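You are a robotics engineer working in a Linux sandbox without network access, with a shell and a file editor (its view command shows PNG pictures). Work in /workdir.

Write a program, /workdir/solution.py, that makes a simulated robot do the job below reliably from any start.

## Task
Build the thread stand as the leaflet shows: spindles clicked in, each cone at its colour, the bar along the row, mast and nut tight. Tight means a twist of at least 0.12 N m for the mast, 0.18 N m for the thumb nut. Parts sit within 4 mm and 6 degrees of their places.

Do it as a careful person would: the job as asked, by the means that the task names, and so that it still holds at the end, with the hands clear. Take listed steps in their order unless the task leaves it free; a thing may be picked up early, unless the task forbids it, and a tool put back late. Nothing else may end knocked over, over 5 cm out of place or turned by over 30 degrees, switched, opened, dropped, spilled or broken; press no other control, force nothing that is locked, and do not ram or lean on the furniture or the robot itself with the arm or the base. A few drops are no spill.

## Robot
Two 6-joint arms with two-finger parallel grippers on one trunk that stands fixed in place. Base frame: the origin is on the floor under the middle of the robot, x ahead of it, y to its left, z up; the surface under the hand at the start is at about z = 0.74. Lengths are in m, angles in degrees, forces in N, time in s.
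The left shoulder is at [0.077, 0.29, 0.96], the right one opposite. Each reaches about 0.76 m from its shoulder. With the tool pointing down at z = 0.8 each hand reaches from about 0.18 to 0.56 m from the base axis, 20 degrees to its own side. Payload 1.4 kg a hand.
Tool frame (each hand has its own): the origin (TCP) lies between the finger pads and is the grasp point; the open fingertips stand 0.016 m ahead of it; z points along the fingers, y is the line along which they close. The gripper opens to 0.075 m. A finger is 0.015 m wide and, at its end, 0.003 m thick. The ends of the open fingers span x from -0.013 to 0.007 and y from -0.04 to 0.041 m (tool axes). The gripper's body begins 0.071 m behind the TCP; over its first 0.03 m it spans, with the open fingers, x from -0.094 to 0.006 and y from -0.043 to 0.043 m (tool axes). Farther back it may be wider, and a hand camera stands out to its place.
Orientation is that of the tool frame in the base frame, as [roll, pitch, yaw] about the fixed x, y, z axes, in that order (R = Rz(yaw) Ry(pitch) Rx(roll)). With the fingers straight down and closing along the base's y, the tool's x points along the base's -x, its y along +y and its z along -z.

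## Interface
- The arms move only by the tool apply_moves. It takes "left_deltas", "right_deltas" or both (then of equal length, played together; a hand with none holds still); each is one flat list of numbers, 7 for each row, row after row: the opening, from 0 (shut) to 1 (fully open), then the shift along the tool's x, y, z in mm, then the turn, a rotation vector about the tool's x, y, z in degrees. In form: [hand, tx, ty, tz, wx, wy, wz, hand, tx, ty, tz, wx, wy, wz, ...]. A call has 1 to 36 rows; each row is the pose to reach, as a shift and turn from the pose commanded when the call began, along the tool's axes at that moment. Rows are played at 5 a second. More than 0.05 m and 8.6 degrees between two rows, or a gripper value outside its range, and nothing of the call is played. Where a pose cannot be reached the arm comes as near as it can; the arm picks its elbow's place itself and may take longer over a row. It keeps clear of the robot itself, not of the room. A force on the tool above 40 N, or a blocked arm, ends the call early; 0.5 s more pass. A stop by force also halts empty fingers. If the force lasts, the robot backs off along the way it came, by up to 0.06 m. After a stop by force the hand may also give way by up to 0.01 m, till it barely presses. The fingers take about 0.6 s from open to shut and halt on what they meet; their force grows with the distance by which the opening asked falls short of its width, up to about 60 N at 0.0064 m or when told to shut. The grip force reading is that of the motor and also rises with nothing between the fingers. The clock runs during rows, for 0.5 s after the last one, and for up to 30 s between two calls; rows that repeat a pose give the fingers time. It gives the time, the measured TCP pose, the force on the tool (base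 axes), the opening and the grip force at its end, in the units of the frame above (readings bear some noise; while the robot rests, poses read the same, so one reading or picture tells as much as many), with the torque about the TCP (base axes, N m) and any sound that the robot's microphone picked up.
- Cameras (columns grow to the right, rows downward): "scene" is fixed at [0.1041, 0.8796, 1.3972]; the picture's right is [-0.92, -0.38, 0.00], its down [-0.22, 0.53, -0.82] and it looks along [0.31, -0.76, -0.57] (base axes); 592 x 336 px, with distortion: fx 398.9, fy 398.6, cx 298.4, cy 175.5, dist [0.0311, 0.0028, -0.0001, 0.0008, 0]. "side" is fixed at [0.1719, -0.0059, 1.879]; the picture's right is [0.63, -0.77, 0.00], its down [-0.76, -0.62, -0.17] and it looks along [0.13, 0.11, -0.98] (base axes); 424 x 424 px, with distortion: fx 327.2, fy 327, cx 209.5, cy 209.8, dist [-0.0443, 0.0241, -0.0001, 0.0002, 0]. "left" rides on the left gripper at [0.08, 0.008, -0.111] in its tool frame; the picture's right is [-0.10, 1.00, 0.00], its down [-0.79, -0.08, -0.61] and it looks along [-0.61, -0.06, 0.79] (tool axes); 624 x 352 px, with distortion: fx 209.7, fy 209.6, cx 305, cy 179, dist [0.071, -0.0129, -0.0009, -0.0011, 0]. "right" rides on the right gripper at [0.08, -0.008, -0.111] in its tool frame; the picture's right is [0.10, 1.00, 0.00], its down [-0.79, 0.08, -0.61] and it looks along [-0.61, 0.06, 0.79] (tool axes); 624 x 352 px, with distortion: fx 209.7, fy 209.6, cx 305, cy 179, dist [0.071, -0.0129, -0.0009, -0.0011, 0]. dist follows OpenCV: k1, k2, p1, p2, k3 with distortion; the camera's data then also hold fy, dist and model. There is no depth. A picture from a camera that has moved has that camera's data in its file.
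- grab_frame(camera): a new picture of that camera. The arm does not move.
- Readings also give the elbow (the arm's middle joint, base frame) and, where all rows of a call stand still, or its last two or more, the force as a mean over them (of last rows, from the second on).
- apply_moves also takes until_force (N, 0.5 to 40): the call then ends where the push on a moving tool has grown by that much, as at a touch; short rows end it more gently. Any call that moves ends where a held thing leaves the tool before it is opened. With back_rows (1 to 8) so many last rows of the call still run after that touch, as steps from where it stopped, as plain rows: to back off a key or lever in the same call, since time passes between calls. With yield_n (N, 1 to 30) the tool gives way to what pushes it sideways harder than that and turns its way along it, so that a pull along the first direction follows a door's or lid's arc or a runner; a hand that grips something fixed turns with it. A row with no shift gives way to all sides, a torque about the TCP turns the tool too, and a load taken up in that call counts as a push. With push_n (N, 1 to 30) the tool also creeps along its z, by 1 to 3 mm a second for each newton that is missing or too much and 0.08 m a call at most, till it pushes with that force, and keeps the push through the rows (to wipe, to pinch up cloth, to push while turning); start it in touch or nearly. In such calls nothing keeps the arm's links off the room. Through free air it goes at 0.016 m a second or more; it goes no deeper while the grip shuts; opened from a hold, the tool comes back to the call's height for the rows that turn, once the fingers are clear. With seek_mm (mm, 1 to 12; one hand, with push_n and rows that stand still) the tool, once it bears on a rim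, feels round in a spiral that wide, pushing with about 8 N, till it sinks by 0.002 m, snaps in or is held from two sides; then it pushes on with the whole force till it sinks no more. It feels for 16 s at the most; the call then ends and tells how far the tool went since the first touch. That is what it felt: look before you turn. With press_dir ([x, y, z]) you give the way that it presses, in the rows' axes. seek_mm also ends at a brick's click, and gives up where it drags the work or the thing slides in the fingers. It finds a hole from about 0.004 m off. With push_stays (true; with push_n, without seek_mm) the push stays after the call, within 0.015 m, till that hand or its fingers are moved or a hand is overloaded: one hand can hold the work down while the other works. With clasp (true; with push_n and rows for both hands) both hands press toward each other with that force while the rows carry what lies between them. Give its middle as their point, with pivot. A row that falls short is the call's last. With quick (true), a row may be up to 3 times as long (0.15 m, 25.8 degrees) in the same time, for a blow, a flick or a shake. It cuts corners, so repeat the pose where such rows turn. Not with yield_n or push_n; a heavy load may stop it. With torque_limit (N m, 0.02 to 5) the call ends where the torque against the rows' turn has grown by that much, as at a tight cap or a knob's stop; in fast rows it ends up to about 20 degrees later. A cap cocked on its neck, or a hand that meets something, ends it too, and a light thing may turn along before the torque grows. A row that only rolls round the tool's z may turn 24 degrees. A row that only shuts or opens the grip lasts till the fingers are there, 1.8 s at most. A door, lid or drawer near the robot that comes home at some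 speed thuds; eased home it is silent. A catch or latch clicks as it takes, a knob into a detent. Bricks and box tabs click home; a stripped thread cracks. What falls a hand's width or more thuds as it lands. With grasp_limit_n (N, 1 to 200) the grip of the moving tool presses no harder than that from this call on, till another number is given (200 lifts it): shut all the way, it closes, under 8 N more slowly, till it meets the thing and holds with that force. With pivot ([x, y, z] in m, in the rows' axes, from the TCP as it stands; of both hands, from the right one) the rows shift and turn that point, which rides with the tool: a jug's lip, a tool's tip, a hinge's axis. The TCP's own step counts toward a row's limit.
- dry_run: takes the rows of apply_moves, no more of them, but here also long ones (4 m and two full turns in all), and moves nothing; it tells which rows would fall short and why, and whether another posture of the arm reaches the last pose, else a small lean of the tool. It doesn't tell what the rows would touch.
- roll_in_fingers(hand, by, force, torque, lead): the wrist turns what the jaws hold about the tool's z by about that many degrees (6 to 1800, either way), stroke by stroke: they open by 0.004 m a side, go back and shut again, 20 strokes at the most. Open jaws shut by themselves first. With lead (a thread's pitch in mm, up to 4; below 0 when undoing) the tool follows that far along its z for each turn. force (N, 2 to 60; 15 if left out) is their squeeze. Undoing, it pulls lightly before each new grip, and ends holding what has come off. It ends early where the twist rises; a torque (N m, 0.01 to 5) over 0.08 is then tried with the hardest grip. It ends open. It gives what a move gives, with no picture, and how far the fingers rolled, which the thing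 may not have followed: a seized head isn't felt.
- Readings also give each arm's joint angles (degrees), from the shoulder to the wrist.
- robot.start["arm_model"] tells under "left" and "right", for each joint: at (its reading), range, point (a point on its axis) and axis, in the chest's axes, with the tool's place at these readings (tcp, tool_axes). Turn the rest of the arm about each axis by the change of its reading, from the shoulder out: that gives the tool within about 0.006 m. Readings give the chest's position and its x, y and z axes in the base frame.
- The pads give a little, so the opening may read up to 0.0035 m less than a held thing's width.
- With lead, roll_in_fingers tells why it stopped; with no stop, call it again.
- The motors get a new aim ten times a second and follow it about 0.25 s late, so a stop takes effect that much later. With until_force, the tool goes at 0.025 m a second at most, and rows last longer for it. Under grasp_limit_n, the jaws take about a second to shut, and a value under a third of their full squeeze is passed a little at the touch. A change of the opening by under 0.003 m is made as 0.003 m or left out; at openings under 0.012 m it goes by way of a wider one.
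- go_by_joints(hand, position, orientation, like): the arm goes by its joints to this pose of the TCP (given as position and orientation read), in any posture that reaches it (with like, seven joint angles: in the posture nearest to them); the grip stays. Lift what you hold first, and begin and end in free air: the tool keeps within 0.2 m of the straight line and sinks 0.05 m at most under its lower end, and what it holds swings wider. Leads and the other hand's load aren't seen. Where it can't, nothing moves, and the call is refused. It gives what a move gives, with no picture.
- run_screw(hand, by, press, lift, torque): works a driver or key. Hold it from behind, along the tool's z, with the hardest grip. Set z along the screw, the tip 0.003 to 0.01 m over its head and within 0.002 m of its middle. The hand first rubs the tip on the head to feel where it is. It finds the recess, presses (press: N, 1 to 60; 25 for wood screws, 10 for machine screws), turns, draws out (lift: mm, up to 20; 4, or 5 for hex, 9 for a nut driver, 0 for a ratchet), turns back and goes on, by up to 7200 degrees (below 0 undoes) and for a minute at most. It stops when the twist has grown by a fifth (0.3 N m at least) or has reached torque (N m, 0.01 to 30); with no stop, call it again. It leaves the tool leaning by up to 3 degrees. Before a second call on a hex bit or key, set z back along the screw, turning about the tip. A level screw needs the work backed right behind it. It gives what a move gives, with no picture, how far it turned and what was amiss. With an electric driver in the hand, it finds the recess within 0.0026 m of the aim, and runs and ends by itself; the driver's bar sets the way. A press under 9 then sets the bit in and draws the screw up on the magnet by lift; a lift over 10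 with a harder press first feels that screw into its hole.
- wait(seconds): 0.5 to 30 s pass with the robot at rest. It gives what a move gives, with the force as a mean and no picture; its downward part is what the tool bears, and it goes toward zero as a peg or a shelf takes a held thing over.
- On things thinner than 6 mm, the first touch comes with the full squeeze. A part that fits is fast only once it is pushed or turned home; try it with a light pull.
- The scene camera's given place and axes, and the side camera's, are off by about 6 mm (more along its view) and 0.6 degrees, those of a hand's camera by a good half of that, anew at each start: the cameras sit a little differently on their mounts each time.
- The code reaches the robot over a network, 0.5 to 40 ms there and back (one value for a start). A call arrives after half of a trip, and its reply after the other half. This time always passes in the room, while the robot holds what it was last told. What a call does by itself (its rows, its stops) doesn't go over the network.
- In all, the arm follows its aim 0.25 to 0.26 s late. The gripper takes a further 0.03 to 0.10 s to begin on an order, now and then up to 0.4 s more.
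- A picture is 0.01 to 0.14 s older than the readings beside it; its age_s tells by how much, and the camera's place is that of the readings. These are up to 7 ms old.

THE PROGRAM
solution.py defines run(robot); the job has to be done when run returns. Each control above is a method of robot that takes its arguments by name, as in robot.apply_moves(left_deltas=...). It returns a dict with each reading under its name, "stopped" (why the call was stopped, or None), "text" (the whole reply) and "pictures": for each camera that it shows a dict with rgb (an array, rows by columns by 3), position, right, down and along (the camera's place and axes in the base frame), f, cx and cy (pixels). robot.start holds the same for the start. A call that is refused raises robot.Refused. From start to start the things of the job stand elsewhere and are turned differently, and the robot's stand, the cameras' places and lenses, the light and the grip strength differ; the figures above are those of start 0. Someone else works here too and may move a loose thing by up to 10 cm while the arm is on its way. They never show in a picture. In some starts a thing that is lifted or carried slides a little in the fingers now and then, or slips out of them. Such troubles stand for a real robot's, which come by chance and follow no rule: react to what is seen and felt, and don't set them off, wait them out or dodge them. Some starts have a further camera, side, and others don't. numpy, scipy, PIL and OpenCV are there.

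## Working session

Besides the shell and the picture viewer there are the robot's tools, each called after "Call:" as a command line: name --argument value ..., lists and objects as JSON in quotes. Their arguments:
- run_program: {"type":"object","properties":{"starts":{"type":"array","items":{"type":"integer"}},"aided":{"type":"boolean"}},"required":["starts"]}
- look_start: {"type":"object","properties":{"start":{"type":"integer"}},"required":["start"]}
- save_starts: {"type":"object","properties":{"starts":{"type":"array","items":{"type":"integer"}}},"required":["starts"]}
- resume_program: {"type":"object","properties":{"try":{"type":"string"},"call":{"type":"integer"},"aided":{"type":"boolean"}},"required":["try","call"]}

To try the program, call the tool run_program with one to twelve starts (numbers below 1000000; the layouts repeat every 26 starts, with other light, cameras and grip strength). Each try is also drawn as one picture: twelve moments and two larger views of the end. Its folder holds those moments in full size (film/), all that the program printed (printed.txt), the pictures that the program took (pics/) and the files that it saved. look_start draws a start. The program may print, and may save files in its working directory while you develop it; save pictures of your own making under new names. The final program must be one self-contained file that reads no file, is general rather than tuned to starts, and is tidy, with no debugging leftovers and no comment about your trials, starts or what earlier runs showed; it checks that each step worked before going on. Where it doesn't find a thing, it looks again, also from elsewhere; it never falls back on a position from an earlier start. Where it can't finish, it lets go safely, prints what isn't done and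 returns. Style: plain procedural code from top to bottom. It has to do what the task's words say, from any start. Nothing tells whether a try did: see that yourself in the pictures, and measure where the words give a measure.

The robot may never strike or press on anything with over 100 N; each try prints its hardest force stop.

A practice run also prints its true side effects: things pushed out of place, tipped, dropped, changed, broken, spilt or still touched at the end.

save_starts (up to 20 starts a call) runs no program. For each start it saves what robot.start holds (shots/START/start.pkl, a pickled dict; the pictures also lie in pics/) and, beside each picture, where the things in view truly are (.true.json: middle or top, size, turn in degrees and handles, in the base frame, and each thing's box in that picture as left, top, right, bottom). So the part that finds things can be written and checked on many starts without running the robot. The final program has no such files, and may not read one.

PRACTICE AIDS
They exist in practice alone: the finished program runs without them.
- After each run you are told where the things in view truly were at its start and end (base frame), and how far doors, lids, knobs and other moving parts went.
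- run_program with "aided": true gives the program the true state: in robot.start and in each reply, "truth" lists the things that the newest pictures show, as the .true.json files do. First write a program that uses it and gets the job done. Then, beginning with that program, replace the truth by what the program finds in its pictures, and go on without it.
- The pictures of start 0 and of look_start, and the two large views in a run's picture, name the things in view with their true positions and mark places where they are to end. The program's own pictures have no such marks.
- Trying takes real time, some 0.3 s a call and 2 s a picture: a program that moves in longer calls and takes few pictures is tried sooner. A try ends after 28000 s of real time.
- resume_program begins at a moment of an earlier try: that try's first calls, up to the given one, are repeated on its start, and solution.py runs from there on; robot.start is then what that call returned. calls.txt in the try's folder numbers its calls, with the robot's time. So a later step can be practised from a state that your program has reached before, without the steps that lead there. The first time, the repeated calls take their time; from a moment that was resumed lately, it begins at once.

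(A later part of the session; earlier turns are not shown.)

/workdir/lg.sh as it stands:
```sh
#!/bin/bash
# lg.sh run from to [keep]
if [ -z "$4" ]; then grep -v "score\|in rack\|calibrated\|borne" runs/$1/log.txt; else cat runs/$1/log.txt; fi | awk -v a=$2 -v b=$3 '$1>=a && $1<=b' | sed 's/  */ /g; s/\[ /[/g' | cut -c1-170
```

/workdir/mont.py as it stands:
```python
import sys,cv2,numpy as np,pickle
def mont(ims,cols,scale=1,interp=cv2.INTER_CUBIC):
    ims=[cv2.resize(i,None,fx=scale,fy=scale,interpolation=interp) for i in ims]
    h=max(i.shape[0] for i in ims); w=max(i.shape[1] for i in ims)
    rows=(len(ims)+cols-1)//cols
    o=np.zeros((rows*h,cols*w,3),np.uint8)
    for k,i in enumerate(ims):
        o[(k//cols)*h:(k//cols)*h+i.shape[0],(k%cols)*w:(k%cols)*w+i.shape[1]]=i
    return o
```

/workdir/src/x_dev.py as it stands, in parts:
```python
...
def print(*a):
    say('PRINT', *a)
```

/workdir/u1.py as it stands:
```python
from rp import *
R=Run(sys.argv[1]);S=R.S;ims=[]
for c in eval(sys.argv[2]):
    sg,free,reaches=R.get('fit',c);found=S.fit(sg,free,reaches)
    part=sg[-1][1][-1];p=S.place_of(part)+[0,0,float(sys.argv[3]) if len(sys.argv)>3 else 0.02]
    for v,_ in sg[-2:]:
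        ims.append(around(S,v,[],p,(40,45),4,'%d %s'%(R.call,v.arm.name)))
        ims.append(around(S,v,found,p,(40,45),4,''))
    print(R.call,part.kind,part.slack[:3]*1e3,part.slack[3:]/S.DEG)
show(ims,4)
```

View /workdir/v/a.png

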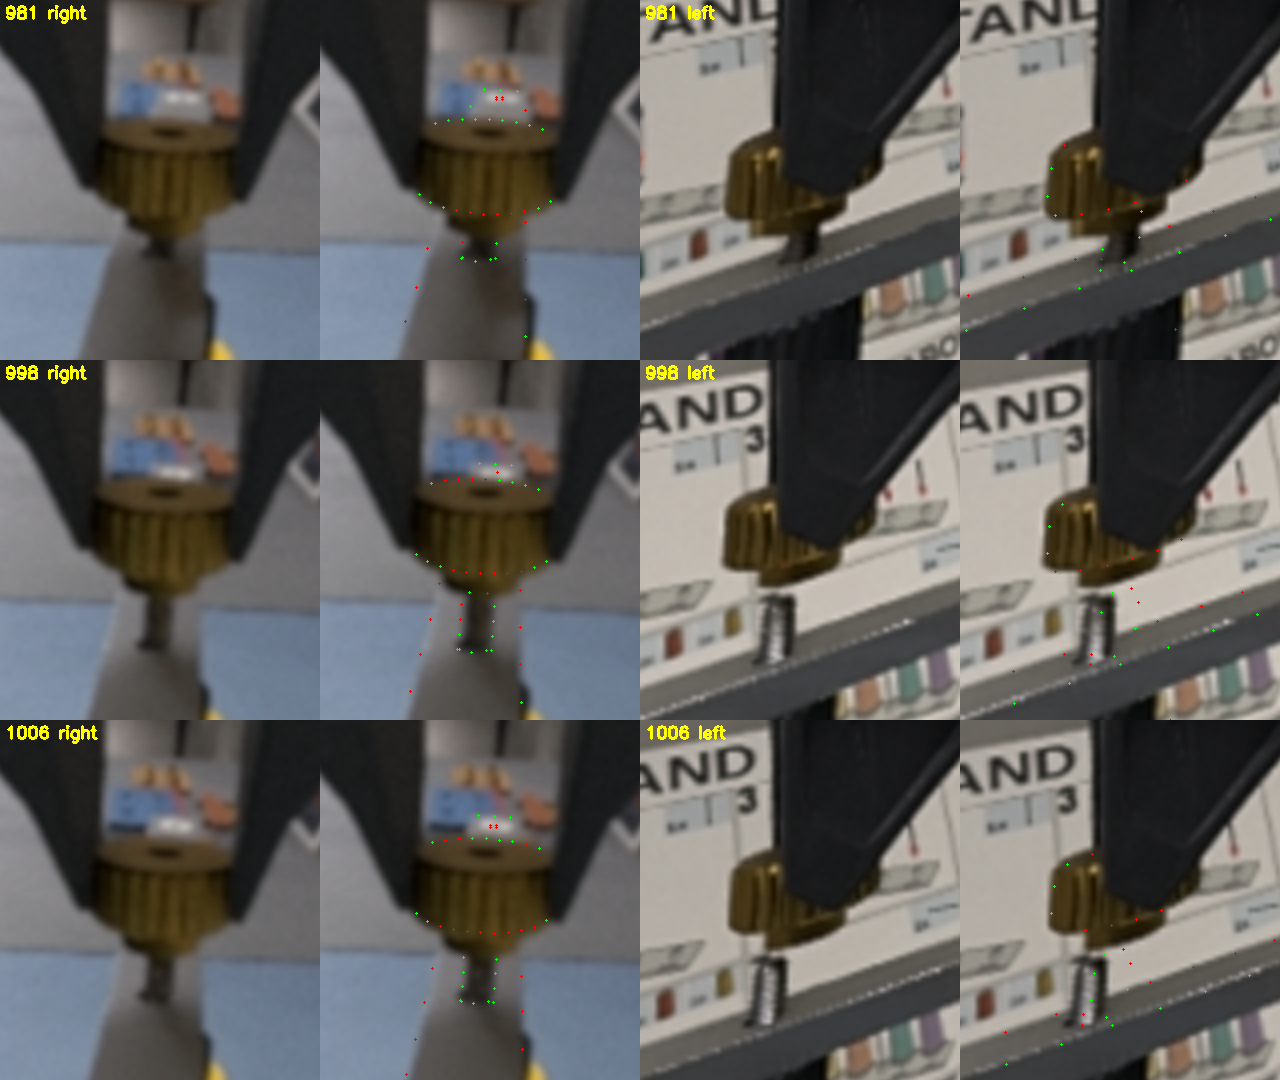

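```bash
cd /workdir; for r in runs/04[36]_*; do if grep -q "DIPPED nut" $r/log.txt; then echo == $r; awk '/TAKE nut/{f=1} f' $r/log.txt | grep "TAKE nut\|DIPPED nut\|first stroke\|pull\|PRINT\|TIGHTEN\|SEATED" | sed 's/  */ /g; s/\[ /[/g' | cut -c1-140 | head -12; fi; done
```

```text
== runs/043_start16
1019 2076.0 TAKE nut None right pitch 35 lean 0 draw 0 yaw -11
1040 2126.9 DIPPED nut [0. 0.] [-0.02 -0.21 1.36] [0.4 -0.1 0.6]
1051 2137.4 DIPPED nut [0. 0.] [-0.16 -1.41 1.47] [0.4 1.3 1.7]
1064 2150.6 DIPPED nut [1.4 0. ] [0.01 -1.26 -0.53] [0.8 -0.6 0.8]
1092 2178.9 DIPPED nut [-1.4 0. ] [-0.34 2.39 -2.98] [0.6 -0.6 2. ]
1131 2217.9 DIPPED nut [0. 1.3] [0.53 -0.84 -1.08] [-0.5 -1.5 -0.2]
1153 2239.7 DIPPED nut [0. -1.3] [-1.15 -0.04 -1.22] [-1.4 -0.5 -0.5]
1196 2286.5 PRINT nut: the nut cannot be lined up
1222 2332.9 DIPPED nut [-2.8 0. ] [-0.48 1.31 0.07] [-0.6 -0.1 -1.3]
1235 2346.0 DIPPED nut [0. 0.] [-0.31 -0.62 0.56] [0.4 -0.1 1.4]
1254 2365.8 DIPPED nut [0. 0.] [0.09 -0.16 2.92] [1. 2.3 -0.2]
1259 2381.7 first stroke 100 [0.6 0.3 -0.01] [0.9 1.8 1.1 -0.11 0.08 0.02]
== runs/046_start1
 943 2116.4 TAKE nut None right pitch 40 lean 0 draw 0 yaw -10
 981 2181.8 DIPPED nut [-0.3 0. ] [-0.51 -0.22 1.27] [0.7 0.3 -0.2]
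1006 2213.2 PRINT setback: the nut is not seen in the fingers
1035 2287.2 PRINT setback: stopped in row 27 (right hand): the held thing left the tool; the commanded pose is now the measured one
1062 2349.0 TAKE nut None right pitch 35 lean 0 draw 0 yaw 49
1066 2367.2 PRINT setback: the nut is not where it was
1097 2438.3 TAKE nut None right pitch 30 lean 0 draw 0 yaw -70
1103 2458.1 PRINT setback: the nut is not where it was
1135 2536.5 PRINT setback: no nut is in sight
1163 2604.9 TAKE nut None right pitch 35 lean 0 draw 0 yaw -80
1169 2625.1 PRINT setback: the nut is not where it was
== runs/046_start11
1000 2094.2 TAKE nut None right pitch 30 lean 0 draw 0 yaw 5
1042 2170.4 DIPPED nut [-0.3 0. ] [-0.12 0.31 1.99] [0.6 -0.7 -0.4]
1047 2188.0 first stroke 90 [-0.66 1.71 0.08] [-0.5 -0.1 -1.8 -0.16 0.07 0.03]
1048 2190.5 pull [-0.12 0.99 0.88] [1.5 1.2 -3.2]
1051 2196.1 TIGHTEN nut right pitch 40 from 99 to -11
1184 2517.8 SEATED nut [-0.22 -0.14 2.11] [0.63 -0.27 -0.04] borne 0.73 [np.float64(-0.038572914403441926)]
1186 2525.0 PRINT the thread stand is built
== runs/046_start13
 996 2133.2 TAKE nut None right pitch 30 lean 0 draw 0 yaw 3
1032 2199.2 DIPPED nut [-0.3 0. ] [-0.77 -0.18 -0.63] [-0.2 0.6 0.6]
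1080 2259.9 DIPPED nut [-1.6 0. ] [0.47 2.39 -2.43] [0.3 0.2 2.5]
1137 2331.2 DIPPED nut [-0.3 0. ] [-0.46 -0.69 1.92] [0.5 0. -0.1]
1142 2346.7 first stroke 100 [1.58 0.68 0.65] [1.3 0.1 0.5 -0.06 0. -0.04]
1143 2349.3 pull [-0.28 1.12 0.6 ] [-0.3 -2.8 -5.2]
1146 2355.0 TIGHTEN nut right pitch 35 from 98 to -12
1369 2856.9 PRINT setback: the nut does not get tight
1409 2945.7 SEATED nut [0. 0. 0.] [0. 0. 0.] borne nan [np.float64(0.5966976995438845)]
1415 2974.4 SEATED nut [-0.3 0.13 1.54] [0.2 -0.74 -0.04] borne 0.73 [np.float64(1.2163497354912856)]
1415 2974.4 TIGHTEN nut right pitch 35 from 98 to -12
1471 3091.2 SEATED nut [-0.13 -0.07 1.92] [0.43 -0.19 0.13] borne 0.76 [np.float64(0.28711131257022987)]
== runs/046_start14
1111 2375.0 TAKE nut None right pitch 40 lean 0 draw 0 yaw 71
1148 2439.0 DIPPED nut [-0.3 0. ] [-0.42 -0.56 1.65] [0. 0.4 2.2]
1153 2454.5 first stroke 110 [-0.21 1.8 0.43] [-0.8 -0.2 -2.9 -0.05 0.02 0.01]
1154 2457.0 pull [0.01 1.24 0.87] [0.1 -1.1 -4.4]
1157 2462.5 TIGHTEN nut right pitch 40 from 90 to -20
1300 2801.2 SEATED nut [-0.15 -0.07 1.84] [0.7 -0.19 0.02] borne 0.76 [np.float64(0.015102674812636946)]
1302 2808.8 PRINT the thread stand is built
== runs/046_start15
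1219 2612.2 TAKE nut None right pitch 40 lean 0 draw 0 yaw 4
1258 2689.6 DIPPED nut [-0.3 0. ] [0.43 -4.74 -2.06] [1.1 0. 1.5]
1282 2717.9 DIPPED nut [-1.6 0. ] [-0.07 2.79 0.21] [0.7 0.1 0.1]
1325 2765.5 PRINT setback: the nut cannot be lined up
1362 2838.3 DIPPED nut [1. 0.] [0. -2.35 -3.48] [-1.4 -0.2 0. ]
1404 2889.3 DIPPED nut [-0.9 1.3] [-0.05 2.92 0.14] [1.8 0.5 1.5]
1422 2911.5 DIPPED nut [-0.9 -1.3] [0.26 -0.47 1.31] [1.3 0.2 -0.2]
1452 2949.0 DIPPED nut [-2.9 0. ] [-0.08 3.55 -0.07] [0.8 3.3 1.7]
1483 2985.0 DIPPED nut [0.5 1.3] [0.14 0.92 1. ] [3. 1.8 2. ]
1501 3006.2 DIPPED nut [0.5 -1.3] [0.27 -0.56 1.15] [-0.3 0.5 -0.2]
1515 3021.9 DIPPED nut [2.3 0. ] [0.31 -0.5 1.26] [1.7 0.8 -0.7]
1560 3079.9 DIPPED nut [-0.3 0. ] [0.34 -0.81 1.69] [0.4 0.6 -0.3]
== runs/046_start23
 943 2067.1 TAKE nut None right pitch 45 lean 0 draw 0 yaw 4
1013 2182.1 PRINT setback: the nut cannot be lined up
1048 2240.6 DIPPED nut [-1.6 0. ] [-0.55 0.14 2.72] [-1.4 -1.2 -0.8]
1052 2252.6 first stroke 70 [0.38 0.35 -0.06] [-1.2 -1.5 -1.2 -0.07 0.01 0.02]
1053 2255.2 pull [0.06 0.75 0.66] [0.5 -0.5 -3.6]
1056 2261.4 TIGHTEN nut left pitch 35 from 18 to -92
1186 2579.4 SEATED nut [-0.12 0.48 1.83] [-0.41 -0.93 0.13] borne 0.82 [np.float64(0.24200167898503103)]
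1188 2587.8 PRINT the thread stand is built
```

```bash
cd /workdir; ./lg.sh 046_start13 1255 1450 | grep -v "way\|steered\|at 0\|at 30\|at hover" | cut -c1-110 | sed 's/stops so far.*(right hand)//' | head -60; echo; ./lg.sh 046_start13 850 864
```

```text
1258 2626.8 stroke [-0.7 -0.9 -0.6 0.08 0.01 0.04] 0.0238 z -0.6 []
1264 2641.7 stroke [-0.9 -1.5 0.3 -0.03 0. 0.03] 0.0238 z -0.8 []
1270 2656.6 stroke [0.8 -1.6 1.5 0. 0.02 0.15] 0.0238 z -0.9 []
1276 2670.6 !! : the held thing left the 
1277 2671.3 stroke [0.7 0.3 0.4 -0.01 0.02 -0.08] 0.0 z -1.1 []
1284 2685.8 !! : the held thing left the 
1285 2686.5 stroke [0.7 0.1 0. 0.01 0.05 -0.09] 0.0 z -1.4 []
1291 2698.5 !! : the held thing left the 
1292 2699.2 stroke [0.7 0.2 0.4 -0.03 0.04 0. ] 0.0 z -1.4 []
1300 2716.2 stroke [-0.3 -2. -0.5 0.06 0. 0.08] 0.0243 z -1.4 []
1306 2731.2 stroke [1.1 -2.4 -1.3 0.04 -0.02 0.14] 0.0243 z -1.4 []
1314 2749.3 stroke [-0.6 -1.2 -0.7 0.07 0.04 0.12] 0.0245 z -1.5 []
1321 2764.1 !! : the held thing left the 
1322 2764.9 stroke [1.6 -0.2 0.3 0. 0. -0.05] 0.0 z -1.7 []
1330 2780.4 !! : the held thing left the 
1331 2781.1 stroke [-0.8 -0.2 0.6 -0.02 0.02 -0.03] 0.0 z -1.6 []
1337 2793.6 !! : the held thing left the 
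1338 2794.4 stroke [0.6 0. 1. -0.02 0.03 -0.03] 0.0 z -1.5 []
1344 2807.0 !! : the held thing left the 
1345 2807.7 stroke [0.7 -0.7 0.5 0.04 -0.01 -0.04] 0.0 z -1.8 []
1351 2821.8 stroke [0.4 -1. 0.4 0.08 -0.02 0.27] 0.0246 z -1.4 []
1357 2835.2 !! : the held thing left the 
1358 2835.9 stroke [1.5 0. -0.5 -0.01 0.03 -0.03] 0.0 z -1.5 []
1364 2848.6 !! : the held thing left the 
1365 2849.3 stroke [-0.3 0.4 1.1 -0.05 0.01 -0.07] 0.0 z -1.5 []
1369 2856.9 PRINT setback: the nut does not get tight
1415 2974.4 TIGHTEN nut right pitch 35 from 98 to -12
1427 2999.2 !! : the held thing left the 
1428 2999.9 stroke [0.2 0.5 -0.1 -0.03 -0.02 -0.05] 0.0 z 2.4 []
1434 3014.0 stroke [1.7 -0.7 -0.4 0.09 0.05 0.27] 0.0248 z 2.5 []
1440 3027.4 !! : the held thing left the 
1441 3028.2 stroke [0.9 0.5 0.9 -0.02 0.01 -0.02] 0.0 z 2.6 []
1447 3041.5 !! : the held thing left the 
1448 3042.2 stroke [0.6 0. 0.9 -0.01 0. -0.02] 0.0 z 2.8 []

 850 1875.3 way [-0.54 1.44 -8.85] miss 1.92 askew [-0.09 -0.41] hold [-0.82 0.12 0.34] [-0.07 -0.72 -0.02]
 852 1878.8 steered 2 [0.58 0.35] gap 5.5 [-0.08 0.09 0.17 -0.22 -0.23 -0.19]
 854 1878.8 way [-2.98 0.3 -5.42] miss 1.51 askew [-0.65 -0.39] hold [-0.66 0.09 0.28] [-0.06 -0.6 -0.01]
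 855 1881.6 dip [0.39 0.63 -3.27] [0.4 -0.1 -1.3]
 858 1884.2 DIPPED cone [-0.3 0. ] [0.2 -1.19 11.94] [0.1 -0.1 -0.9]
 861 1895.8 lowered to 56.4 [-0.27 0.46 -1.09] [-0.1 -0.3 -1.7]
 862 1899.1 !! stops so far: 1, the hardest at 40 N | stopped in row 12 (left hand): the force on the tool passed its limit at 40 N (the readings are from after the stop)
 863 1899.9 PRINT setback: stopped in row 12 (left hand): the force on the tool passed its limit at 40 N (the readings are from after the stop); the commanded pose is now
 864 1901.7 lowered to 34.0 [-0.18 -0.81 -1.08] [0.4 -0.1 -0.5]
```

```bash
cd /workdir; for r in 11 14 15 23 13; do echo == $r; awk '/TIGHTEN/{print} /stroke \[/{printf "%s %s | ", $(NF-4), $(NF-3)} /SEATED (nut|mast)/{print ""; print}' runs/046_start$r/log.txt | sed 's/  */ /g; s/\[ /[/g; s/\] / /g' | cut -c1-700; done; ls runs/046_start13; cat runs/046_start13/*.txt | grep -i "turn\|went" | head
```

```text
== 11
 133 324.8 TIGHTEN mast right pitch 35 from 99 to -21
0.06 0.021 | 0.03 0.021 | 0.07 0.021 | 0.04 0.0211 | 0.02 0.0211 | 0.05 0.021 | 0.04 0.0211 | 0.01 0.0211 | 0.08 0.021 | 0.04 0.0211 | 0.03 0.021 | 0.46 0.021 | 
 212 518.3 SEATED mast [0.04 0.06 0.14 [-0.15 0.02 -0.01 borne 0.72 []
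1051 2196.1 TIGHTEN nut right pitch 40 from 99 to -11
0.06 0.0238 | 0.06 0.0238 | 0.06 0.0238 | 0.01 0.0238 | 0.05 0.0238 | -0.01 0.0238 | 0.03 0.0238 | 0.03 0.0238 | 0.06 0.0238 | 0.01 0.0238 |  0.0238 |  0.0238 | 0.05 0.024 | 0.01 0.024 | -0.04 0.024 | 0.01 0.024 | 0.01 0.024 | 0.06 0.0238 | 0.02 0.024 | 0.26 0.025 | 0.42 0.0243 | 
1184 2517.8 SEATED nut [-0.22 -0.14 2.11 [0.63 -0.27 -0.04 borne 0.73 [np.float64(-0.038572914403441926)]
== 14
 128 308.7 TIGHTEN mast right pitch 35 from 90 to -30
0.05 0.0209 | 0.04 0.0209 | 0.04 0.0211 | 0.05 0.0211 | 0.01 0.0211 | 0.03 0.0211 | -0.01 0.0209 | 0.04 0.0211 | 0.09 0.0211 | 0.06 0.0211 | 0.04 0.0211 |  0.0208 | 
 216 513.7 SEATED mast [0.07 0.06 0.23 [-0.22 -0.04 0.01 borne 0.73 []
1157 2462.5 TIGHTEN nut right pitch 40 from 90 to -20
0.03 0.0244 | 0.03 0.0246 | 0.05 0.0246 | -0.03 0.0247 |  0.0247 | 0.04 0.0247 | 0.05 0.0248 | 0.04 0.0248 | 0.02 0.0248 | 0.04 0.0248 | 0.04 0.0248 | 0.01 0.0248 | 0.06 0.0248 | -0.01 0.0248 | 0.05 0.0247 | 0.04 0.0247 | 0.05 0.0247 | 0.06 0.0246 | 0.19 0.0246 | 0.22 0.0248 | -0.05 0.0 | 0.47 0.0244 | 
1300 2801.2 SEATED nut [-0.15 -0.07 1.84 [0.7 -0.19 0.02 borne 0.76 [np.float64(0.015102674812636946)]
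== 15
 126 318.3 TIGHTEN mast left pitch 25 from 33 to -107
0.06 0.0209 | -0.03 0.0209 | 0.03 0.0209 | 0.04 0.0209 | 0.06 0.0209 | 0.03 0.021 | 0.02 0.021 | -0.03 0.0209 | 0.02 0.0209 | 0.44 0.0209 | 
 194 498.5 SEATED mast [0.03 0.07 -0.19 [-0.35 -0.01 0.  borne 0.75 []
1569 3106.3 TIGHTEN nut left pitch 30 from 13 to -97
0.03 0.0239 | -0.01 0.0239 | 0.02 0.0238 | 0.06 0.0238 | 0.03 0.0238 | 0.05 0.0237 |  0.0237 | 0.02 0.0237 | -0.02 0.0237 | 0.07 0.0237 | 0.02 0.0237 | 0.04 0.0238 | 0.05 0.0237 | 0.09 0.0237 | 0.03 0.0237 | 0.02 0.0237 |  0.0237 | 0.05 0.0237 |  0.0237 | 0.38 0.0237 | 
1700 3424.7 SEATED nut [-0.06 0.5 1.42 [-0.36 -0.66 -0.2  borne 0.75 [np.float64(0.8866773870641701)]
== 23
 112 296.2 TIGHTEN mast left pitch 30 from 28 to -92
0.05 0.0208 | 0.08 0.0208 | 0.06 0.0208 | 0.01 0.0208 | 0.03 0.0211 | 0.01 0.0208 | 0.01 0.0208 | 0.05 0.0208 | 0.03 0.0211 | 0.06 0.0211 | 0.08 0.0211 | 0.56 0.0211 | 
 196 504.5 SEATED mast [-0.01 0.07 -0.18 [-0.2 -0.05 0.01 borne 0.76 []
1056 2261.4 TIGHTEN nut left pitch 35 from 18 to -92
0.07 0.025 | 0.07 0.0246 | 0.04 0.0246 | 0.07 0.0246 | 0.04 0.0243 | 0.02 0.024 | 0.02 0.024 | 0.01 0.0237 | 0.03 0.0237 | 0.03 0.0237 | 0.02 0.0237 | 0.05 0.0237 | 0.03 0.0237 | 0.06 0.0237 | 0.02 0.0237 | 0.06 0.0237 | 0.03 0.0237 |  0.0237 | 0.05 0.0237 | 0.46 0.0243 | 
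1186 2579.4 SEATED nut [-0.12 0.48 1.83 [-0.41 -0.93 0.13 borne 0.82 [np.float64(0.24200167898503103)]
== 13
 101 285.3 TIGHTEN mast right pitch 35 from 98 to -22
0.03 0.021 | 0.04 0.021 | 0.04 0.021 | 0.04 0.021 | 0.08 0.0211 | 0.05 0.0211 | -0.01 0.0211 | 0.05 0.021 | 0.03 0.021 | 0.03 0.021 | 0.11 0.0211 | 0.41 0.021 | 
 185 489.5 SEATED mast [0.04 0.04 0.07 [-0.13 -0.08 -0.01 borne 0.77 []
1146 2355.0 TIGHTEN nut right pitch 35 from 98 to -12
0.02 0.0248 | 0.03 0.0248 | 0.06 0.0248 | 0.04 0.0248 | 0.03 0.0248 | 0.02 0.0248 | 0.06 0.0246 | 0.07 0.0246 |  0.0245 | 0.03 0.0243 | 0.03 0.0242 | 0.07 0.0238 | 0.03 0.0238 | 0.07 0.0238 | 0.03 0.0238 | 0.02 0.0238 | 0.04 0.0238 | 0.03 0.0238 | 0.15 0.0238 | -0.08 0.0 | -0.09 0.0 |  0.0 | 0.08 0.0243 | 0.14 0.0243 | 0.12 0.0245 | -0.05 0.0 | -0.03 0.0 | -0.03 0.0 | -0.04 0.0 | 0.27 0.0246 | -0.03 0.0 | -0.07 0.0 | 
1409 2945.7 SEATED nut [0. 0. 0. [0. 0. 0. borne nan [np.float64(0.5966976995438845)]

1415 2974.4 SEATED nut [-0.3 0.13 1.54 [0.2 -0.74 -0.04 borne 0.73 [np.float64(1.2163497354912856)]
1415 2974.4 TIGHTEN nut right pitch 35 from 98 to -12
-0.05 0.0 | 0.27 0.0248 | -0.02 0.0 | -0.02 0.0 | 0.02 0.0 | 0.02 0.0 | 0.33 0.025 | 
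1471 3091.2 SEATED nut [-0.13 -0.07 1.92 [0.43 -0.19 0.13 borne 0.76 [np.float64(0.28711131257022987)]
calls.txt
film
film.png
log.pkl
log.txt
moves.pkl
pics
printed.txt
solution.py
```

```bash
cd /workdir; export OMP_NUM_THREADS=1 OPENBLAS_NUM_THREADS=1; python3 u1.py 046_start13 "[1268,1280,1304,1349]" 0.005
```

```text
1273 nut [ 0.13  0.63 -1.14] [-0.98  2.63 -0.03]
1280 nut [ 0.12  0.65 -1.35] [-1.18  2.92 -0.05]
1309 nut [ 0.14  0.59 -1.48] [-1.35  2.87 -0.12]
1354 nut [ 0.15  0.59 -1.49] [-0.96  2.54 -0.09]
```

View /workdir/v/a.png

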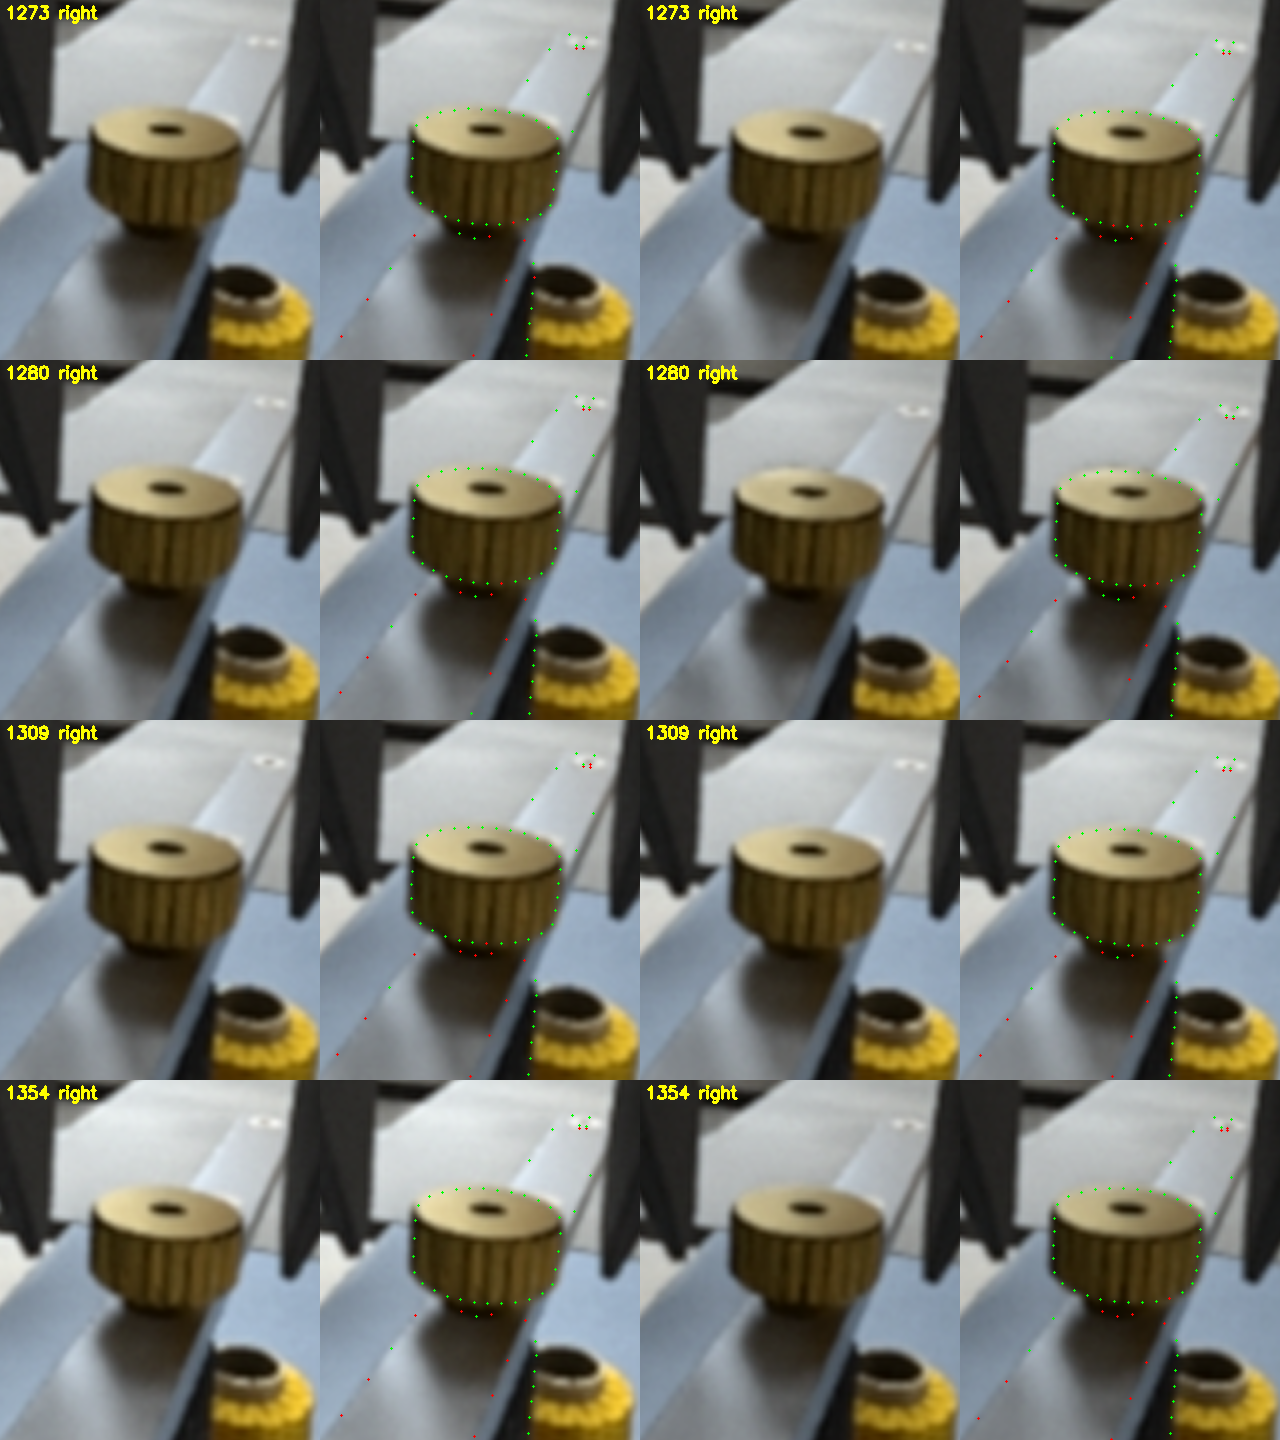

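```bash
cd /workdir; export OMP_NUM_THREADS=1 OPENBLAS_NUM_THREADS=1; ./lg.sh 046_start2 680 835 | cut -c1-130 | head -48; python3 u1.py 046_start2 "[697,760,819]" 0.02
```

```text
 687 1496.3 steered 11 [0.32 0.5 ] gap 4.6 [0. -0.11 0.12 0.06 -0.21 -0.09]
 689 1496.3 way [-1.07 0.23 -4.3 ] miss 0.09 askew [-0.04 -0.51] hold [1.18 -0.1 -0.15] [-0.06 -0.1 -0. ]
 690 1499.0 dip [0.07 0.54 -0.54] [-1.6 0.1 -1.2]
 691 1502.3 stuck [3.4 -1.85 -3.08] [-2.4 1.1 4.3]
 692 1503.7 dip [2.92 -0.77 -3.7 ] [-1.7 -0.5 5.4]
 693 1506.6 stuck [3.99 -3.18 -3.85] [-2.6 2. 4.4]
 694 1508.0 dip [3.38 -2.03 -4.2 ] [-1.1 -0.2 5. ]
 697 1510.9 POSE JUMPS 4 [0. 0. 0. -0. 0.01 0. ] [0. -0. 0. -0. 0.32 0. ] [0.61 -4.36 -0.54 -1.55 -1.48 -1.45 11.85 10.62]
 697 1510.9 DIPPED adapter [-0.3 0. ] [-1.48 0.57 3.68] [-1.6 1.7 3.9]
 700 1513.7 way [-1.15 1.86 -7.23] miss 1.46 askew [-16.78 -8.47] hold [2.67 0.05 -0.48] [-0.34 20.07 0.18]
 703 1517.2 way [-2.94 2.3 -9.93] miss 1.95 askew [3.53 1.91] hold [3.37 -0.28 0.18] [-0.3 15.96 0.07]
 706 1519.2 way [-2.74 -0.53 -8.65] miss 1.09 askew [-1.37 -0.16] hold [3.06 -0.32 0.04] [0.01 17.22 -0.06]
 710 1525.7 steered 4 [0.19 0.13] gap 7.3 [0. -0. -0.05 0.13 -0.21 -0.09]
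 712 1525.7 way [-0.99 1.43 -7.45] miss 1.42 askew [-1.52 -1.15] hold [3.51 -0.3 -0.25] [-0.2 18.17 0.04]
 717 1533.6 steered 5 [0.1 0.07] gap 6.0 [0. -0. 0.02 0.13 -0.24 -0.14]
 719 1533.6 way [-2.2 -0.65 -5.87] miss 1.16 askew [-1.2 -0.58] hold [3.09 -0.31 -0.04] [-0.05 16.98 -0.03]
 728 1547.8 steered 9 [0.17 0.03] gap 7.1 [0. -0.3 0.05 0.13 -0.11 -0.14]
 730 1547.8 way [-1.23 0.64 -7.01] miss 0.65 askew [-0.52 -0.66] hold [3.14 -0.32 0.05] [-0.18 16.74 0.02]
 731 1550.4 dip [-0.18 -0.05 -0.15] [-0.7 0.1 0.1]
 732 1553.8 stuck [3.02 -2.96 -2.73] [-2.4 2.5 4.7]
 733 1555.1 dip [2.84 -1.6 -3.49] [0.3 -0.6 6.5]
 734 1558.0 stuck [3.27 -5.32 -3.26] [-4.3 3. 4.8]
 735 1559.3 dip [3.09 -3.19 -3.88] [-1.2 1.2 6.3]
 738 1562.3 DIPPED adapter [-1.6 0. ] [-4.13 7.5 7.24] [-3.2 1.7 3.1]
 741 1564.5 way [-4.34 7.74 -8.38] miss 7.72 askew [6.61 2.07] hold [1.61 0.15 -1.03] [-0.05 12.71 0.03]
 744 1567.0 way [-1.57 -0.24 -11.22] miss 1.40 askew [7.34 3.14] hold [-0.04 0.07 1.13] [-0.04 4.48 -0. ]
 747 1569.5 way [-4.39 4.84 -7.53] miss 5.05 askew [2.67 1.14] hold [2.47 0.06 0.16] [-0.11 1.72 0.01]
 750 1571.5 way [-0.6 -2.32 -8.68] miss 3.28 askew [0.7 0.31] hold [0.8 0.13 0.36] [-0.07 0.95 0. ]
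 754 1578.0 steered 4 [0.16 0.2 ] gap 5.8 [0. -0.4 -0.01 0.16 0.02 -0.07]
 756 1578.0 way [-1.1 0.81 -5.76] miss 0.52 askew [1.08 -0.11] hold [0.66 0.06 0.47] [-0.06 1.44 0. ]
 757 1580.6 dip [1.94 -1.92 3.87] [0.7 -0.9 0.4]
 758 1584.6 stuck [12.56 -6.86 -3.03] [-0.3 -0.2 1.7]
 759 1585.9 dip [12.94 -5.52 -3.63] [1.6 -1.4 3.3]
 760 1588.8 stuck [19.5 -8.44 -5.73] [-0.7 0. 1.6]
 761 1590.2 dip [19.16 -7.49 -6.41] [0.4 -2. 2.7]
 764 1592.7 DIPPED adapter [-0.3 0. ] [-24.8 10.03 8.96] [0. 0.1 -0.7]
 767 1595.0 way [-23.76 9.67 -8.3 ] miss 23.70 askew [3.36 5.09] hold [1.35 0.05 0.29] [-0.13 1.43 0.01]
 770 1597.8 way [-3.18 1. -6.89] miss 1.60 askew [0.76 0.38] hold [1.95 0.13 -0.26] [-0.09 0.49 0.01]
 775 1605.9 steered 5 [0.03 0.23] gap 6.4 [0. -0.39 -0.01 0.16 -0.05 0.11]
 777 1605.9 way [-0.68 -2.38 -7.52] miss 3.14 askew [-0.13 -0.28] hold [0.41 0.07 0.27] [-0.15 1.15 0. ]
 780 1610.9 steered 3 [0.1 0.1] gap 4.5 [0. -0.48 -0.07 0.1 0.02 0.11]
 782 1610.9 way [-2.48 4.97 -3.33] miss 5.00 askew [1.36 -0.23] hold [3.02 0.14 -0.28] [-0.06 0.38 0.02]
 785 1613.0 way [0.52 -3.73 -10.67] miss 5.41 askew [-0.56 -0.46] hold [0.55 0.14 0.33] [-0.13 1.09 0. ]
 788 1615.0 way [-5.93 5.71 -8.69] miss 6.42 askew [0.68 0.9 ] hold [3.43 0.14 -0.43] [0.02 0.3 0.02]
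 791 1617.1 way [-0.14 -3.68 -9.54] miss 4.84 askew [-0.89 -0.65] hold [0.58 0. 0.15] [-0.12 1.25 0.01]
 803 1636.0 steered 11 [0.85 0.21] gap 5.3 [0. -0.53 -0.24 0.12 0.18 0.1 ]
 803 1636.0 PRINT setback: the adapter cannot be lined up
 805 1640.3 ASSEMBLE adapter -0.056 yaw -66 cost 0.3
697 adapter [1.42 0.04 0.39] [-0.25  0.8   0.01]
764 adapter [0.6  0.05 0.5 ] [-0.16  1.47  0.01]
819 adapter [-0.29  0.05  0.82] [-0.24  3.14  0.02]
```

View /workdir/v/a.png

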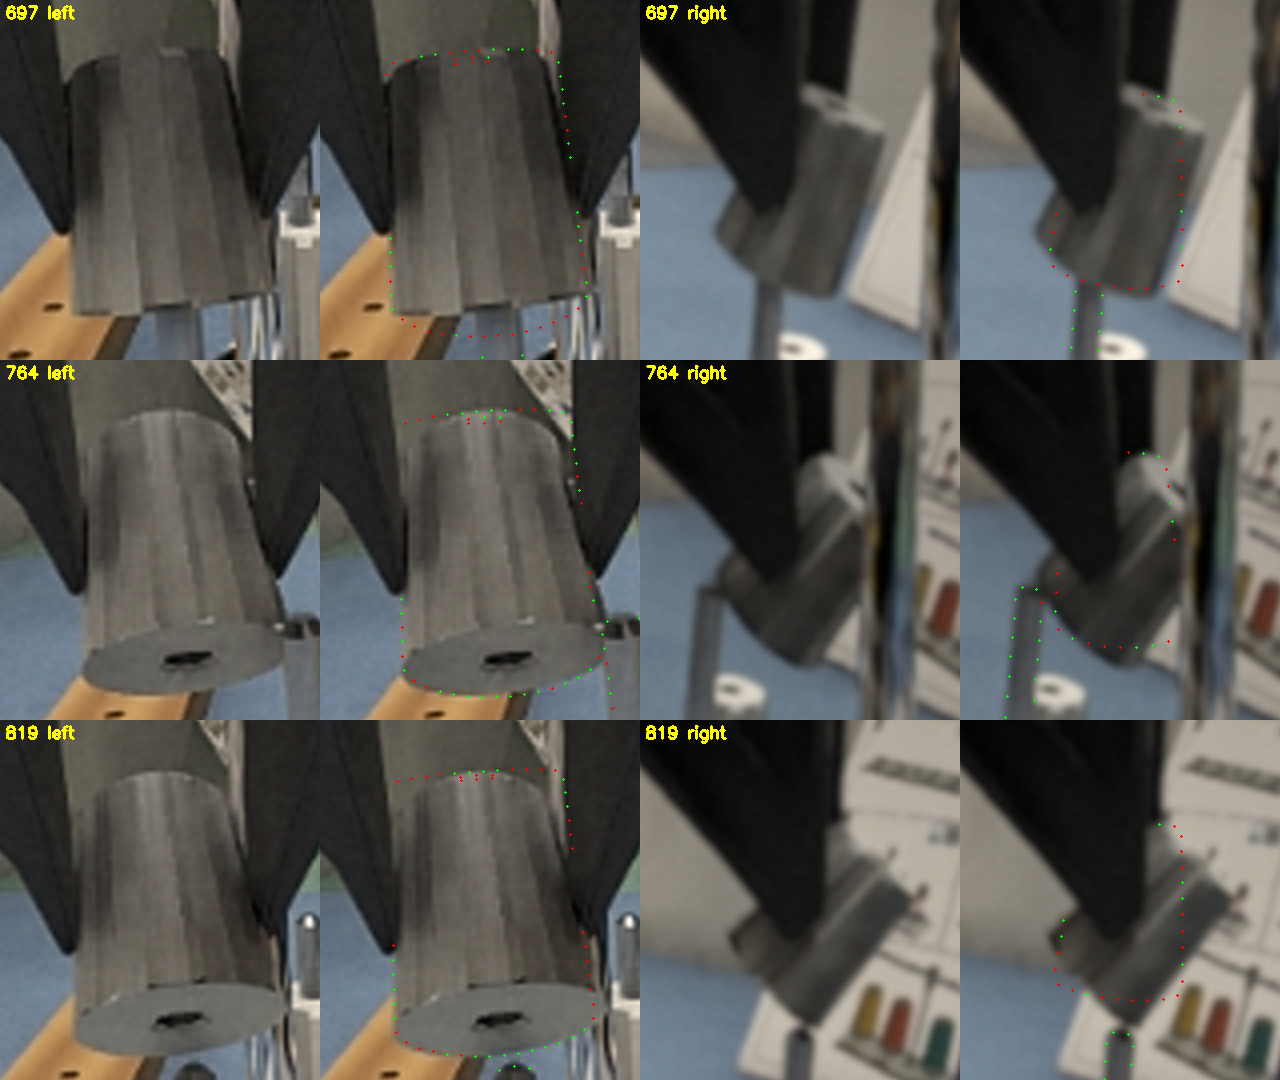

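```bash
cd /workdir; cat > u15.py <<'E'
import sys,glob,re,numpy as np,collections
def vec(l,k=0): return np.array(re.findall(r'\[([^\]]*)\]',l)[k].split(),float)
PROOF=dict(mast=3.8,spindle=4.5,dish=10,adapter=10,cone=6,bar=7,nut=1.5)
for kind in PROOF:
    n=collections.Counter();rows=[]
    for f in sorted(glob.glob('runs/%s_*/log.txt'%sys.argv[1])):
        cur=[];first=True
        for l in open(f):
            if 'ASSEMBLE' in l: first=True
            if ' dip [' in l or ' stuck [' in l: cur.append(l)
            if 'DIPPED' in l:
                if 'DIPPED '+kind in l:
                    w=vec(l,1);ok=w[2]>PROOF[kind] and np.hypot(*w[:2])<(8 if kind=='cone' else 3.5)
                    st=sum('stuck' in c for c in cur)
                    n[('first' if first else 'later',st,bool(ok))]+=1
                    if kind in sys.argv[2:] and (st or not ok): rows.append((f.split('/')[1],l.split()[0],' '.join('%.1f'%vec(c)[2] for c in cur),vec(l,0),w))
                cur=[];first=False
    print(kind,sorted(n.items()))
    for r in rows:print('   ',*r)
E
python3 u15.py 046 adapter dish
```

```text
mast [(('first', 0, False), 1), (('first', 0, True), 8), (('first', 1, True), 2), (('first', 2, True), 1), (('later', 1, True), 1), (('later', 2, False), 1)]
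spindle [(('first', 0, True), 34), (('first', 1, True), 9), (('first', 2, True), 4)]
dish [(('first', 0, True), 35), (('first', 1, True), 3), (('first', 2, False), 1), (('first', 2, True), 2), (('later', 0, True), 1)]
    046_start13 471 -1.1 -13.6 -15.4 [-0.3  0. ] [ 0.51 -0.78 14.47]
    046_start15 710 -4.4 -13.3 -18.8 [-0.3  0. ] [ 0.48  0.35 14.14]
    046_start23 426 -2.1 -2.7 -3.3 -2.8 -3.9 [-0.3  0. ] [-0.75 -0.77  2.61]
    046_start23 546 -1.0 -4.3 -5.7 [-0.3  0. ] [ 0.02  0.29 14.3 ]
    046_start3 548 -2.1 -13.4 -15.9 -13.5 -15.0 [-0.3  0. ] [-0.07  0.12 13.49]
    046_start8 503 -0.6 -2.3 -3.1 -2.7 -4.9 [-0.3  0. ] [ 0.27  0.32 12.66]
adapter [(('first', 0, True), 25), (('first', 1, True), 11), (('first', 2, False), 2), (('first', 2, True), 2), (('later', 2, False), 2), (('later', 2, True), 1)]
    046_start13 698 -0.1 -13.4 -16.3 [-0.3  0. ] [ 0.13  0.11 14.58]
    046_start13 753 -0.6 -3.7 -9.1 [-0.3  0. ] [ 0.3  -0.72 14.31]
    046_start14 718 -1.6 -4.5 -7.7 [-0.3  0. ] [ 0.45 -0.76 13.54]
    046_start14 763 -2.7 -12.8 -15.6 [-0.3  0. ] [ 0.64 -0.1  14.62]
    046_start14 805 -1.5 -13.5 -17.2 [-0.3  0. ] [ 0.5  -0.67 13.86]
    046_start14 899 -2.2 -4.4 -6.1 [-0.3  0. ] [ 0.45  0.35 15.16]
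    046_start15 810 -0.7 -13.1 -14.3 [-0.3  0. ] [ 0.55  0.39 14.87]
    046_start15 863 -2.6 -4.2 -6.3 [-0.3  0. ] [ 0.46 -0.64 13.57]
    046_start2 646 -3.1 -13.0 -15.0 -13.4 -15.2 [-0.3  0. ] [ 0.29  0.26 13.75]
    046_start2 697 -0.5 -3.1 -3.7 -3.9 -4.2 [-0.3  0. ] [-1.48  0.57  3.68]
    046_start2 738 -0.1 -2.7 -3.5 -3.3 -3.9 [-1.6  0. ] [-4.13  7.5   7.24]
    046_start2 764 3.9 -3.0 -3.6 -5.7 -6.4 [-0.3  0. ] [-24.8   10.03   8.96]
    046_start21 788 0.1 -4.0 -5.3 -4.1 -5.3 [-0.3  0. ] [-2.3  -2.21  3.57]
    046_start21 823 -1.4 -9.0 -11.6 -10.6 -12.6 [-1.6  0. ] [-0.97 -0.65 10.86]
    046_start23 768 -1.8 -4.6 -7.0 -13.2 -15.2 [-0.3  0. ] [-0.44 -0.35 12.79]
    046_start3 809 -1.1 -12.5 -14.7 [-0.3  0. ] [-0.13  0.06 15.59]
    046_start8 635 -2.5 -4.0 -4.8 [-0.3  0. ] [-0.12  0.93 14.51]
    046_start8 733 -3.3 -4.4 -9.8 [-0.3  0. ] [-0.11  0.13 13.41]
cone [(('first', 0, True), 33)]
bar [(('first', 0, True), 6)]
nut [(('first', 2, False), 4), (('first', 2, True), 3), (('later', 2, False), 8), (('later', 2, True), 2)]
```

```bash
cd /workdir; export OMP_NUM_THREADS=1 OPENBLAS_NUM_THREADS=1; ./lg.sh 046_start1 1035 1104 1 | grep -v "in rack" | head -20; python3 u1.py 046_start1 "[1064,1066,1101]" 0.005; python3 -c "
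import cv2
a=cv2.imread('v/a.png');cv2.imwrite('v/a.png',cv2.resize(a,None,fx=0.7,fy=0.7,interpolation=cv2.INTER_AREA))"
```

```text
1035 2287.2 PRINT setback: stopped in row 27 (right hand): the held thing left the tool; the commanded pose is now the measured one
1062 2349.0 rack None [545.8 -193.01 740. ] score 0.70 borne 0.96
1062 2349.0 nut None [290.6 -388.76 740. ] score 0.58 borne 0.46
1062 2349.0 plan nut [290.6 -388.76 740. ] 0.0 cost 3.6
1062 2349.0 TAKE nut None right pitch 35 lean 0 draw 0 yaw 49
1064 2363.8 borne nut 0.36
1064 2363.8 at hover [-1.45 -4.88 -0.44]
1066 2367.2 borne nut 0.32
1066 2367.2 PRINT setback: the nut is not where it was
1097 2438.3 rack None [545.05 -193.87 740. ] score 0.76 borne 0.95
1097 2438.3 nut None [290.24 -385.36 740. ] score 0.62 borne 0.51
1097 2438.3 plan nut [290.24 -385.36 740. ] 0.0 cost 4.1
1097 2438.3 TAKE nut None right pitch 30 lean 0 draw 0 yaw -70
1099 2451.7 borne nut 0.76
1099 2451.7 at hover [-1.58 3.29 -1.86]
1101 2455.1 borne nut 0.43
1101 2455.1 at 30 [0.58 -0.47 -0.1 ]
1103 2458.1 borne nut 0.27
1103 2458.1 PRINT setback: the nut is not where it was
1064 nut [1.23 4.92 0.38] [-0.   -0.02  0.05]
1066 nut [ 2.31  5.28 -0.18] [ 0.01 -0.01  0.1 ]
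1101 nut [ 0.49 -1.99  2.03] [ 0.01 -0.01 -0.07]
```

View /workdir/v/a.png

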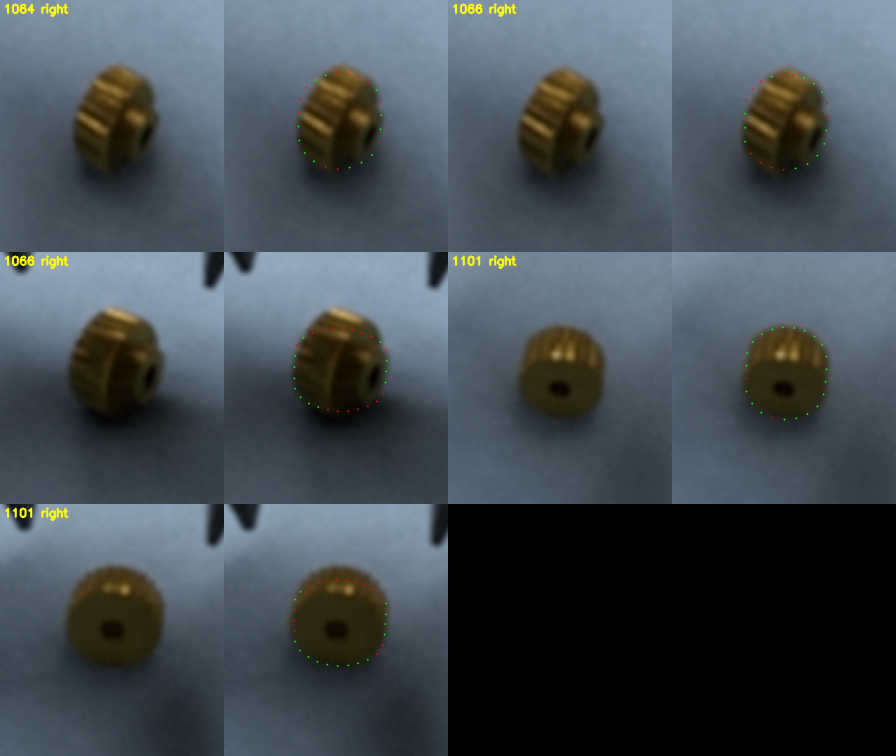

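```bash
cd /workdir; for r in runs/0[34]*; do n=$(grep -c "left the tool" $r/log.txt 2>/dev/null); if [ "$n" != "0" ] && [ -n "$n" ]; then echo "$r: $(grep 'left the tool' $r/log.txt | grep '!!' | head -3 | awk '{printf "%s ", $1}') | $(grep 'in sight' $r/log.txt | head -1 | cut -c1-70)"; fi; done; cat w1.py; cat off.py | head -50
```

```text
runs/043_start1: 628  |  700 1537.2 PRINT adapter: no adapter is in sight
runs/043_start16: 1403  |  985 1999.6 PRINT nut: no nut is in sight
runs/046_start1: 742 1034  | 1135 2536.5 PRINT setback: no nut is in sight
runs/046_start13: 1276 1284 1291  | 
runs/046_start14: 1290  |  813 1700.4 PRINT setback: no adapter is in sight
runs/046_start15: 483 955 1136  | 
runs/046_start19: 356  |  395  895.5 PRINT setback: no spindle is in sight
runs/046_start2: 833  |  971 2020.8 PRINT setback: no adapter is in sight
runs/046_start21: 950  | 1099 2224.5 PRINT setback: no cone is in sight
from rp import *
import time
S=None
for n,k in [('043_start16',2)]:
    R=Run(n,S);S=R.S;L=[];S.say=lambda *a:L.append(a)
    cs=R.calls('stock')
    views,=R.get('stock',cs[k]);t=time.time();S.take_stock(views)
    w=S.world
    print(n,cs[k],'%.1fs'%(time.time()-t),' '.join('%s:%s'%(a[1][:3],a[4].replace('score ','').replace(' borne ','/')) for a in L if len(a)==5),[ (x.kind,round(x.place[2],3)) for x in w.things if x.kind in('bar','rest')],'edge',np.round([S.inside_table(np.array(p)) for p in ([0.3,0.],[0.4,0.5],[0.4,-0.5])],3))
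"offline helpers"
import sys,pickle,glob,numpy as np,cv2,types,os
from mont import mont
NS=types.SimpleNamespace
def load(parts='abcdefx'):
    S=types.ModuleType('S');sys.modules['S']=S
    for f in sorted(glob.glob('/workdir/src/*.py')):
        if os.path.basename(f)[0] in parts: exec(compile(open(f).read(),f,'exec'),S.__dict__)
    return S
def init(S,start):
    w=S.world;w.robot=NS(start=start);w.heard=[];w.random=np.random.default_rng(0);w.setbacks=0;w.table=np.array([[-1,0,0.25],[1,0,-0.9],[0,1,-0.6],[0,-1,-0.55]])
    w.arms=S.make_arm('left'),S.make_arm('right');w.trunk=S.make_thing('trunk',[0,0,S.TABLE]);w.things=[]
    for a in w.arms:S.mount_camera(a)
def oldviews(S,L):
    A={a.name:a for a in S.world.arms}
    return [NS(arm=A[d['cam']],rgb=d['pic']['rgb'],tag=t,truth=d.get('truth'),stances={n:NS(arm=A[n],q=d['q'][n],width=d['w'][n],play=np.zeros(6)) for n in A}) for t,d in L if 'pic' in d]
def overlay(S,view,found,s=2,box=None,text=''):
    im=(S.image_of(view)*150).clip(0,255).astype('u1')[...,::-1];im=cv2.resize(im,None,fx=s,fy=s,interpolation=cv2.INTER_CUBIC)
    for e in found:
        if e.view is view:
            for u,b in zip(e.pixels,getattr(e,'borne',np.ones(len(e.pixels)))):cv2.circle(im,tuple(int(round((x+.5)*s-.5)) for x in u),1,(0,255,0) if b>.4 else (0,0,255),-1)
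    im=im[::-1,::-1]
    if box: x,y,w,h=[int(v*s) for v in box];im=im[y:y+h,x:x+w]
    im=im.copy();cv2.putText(im,text,(5,18),0,0.55,(0,255,255),2);return im
```

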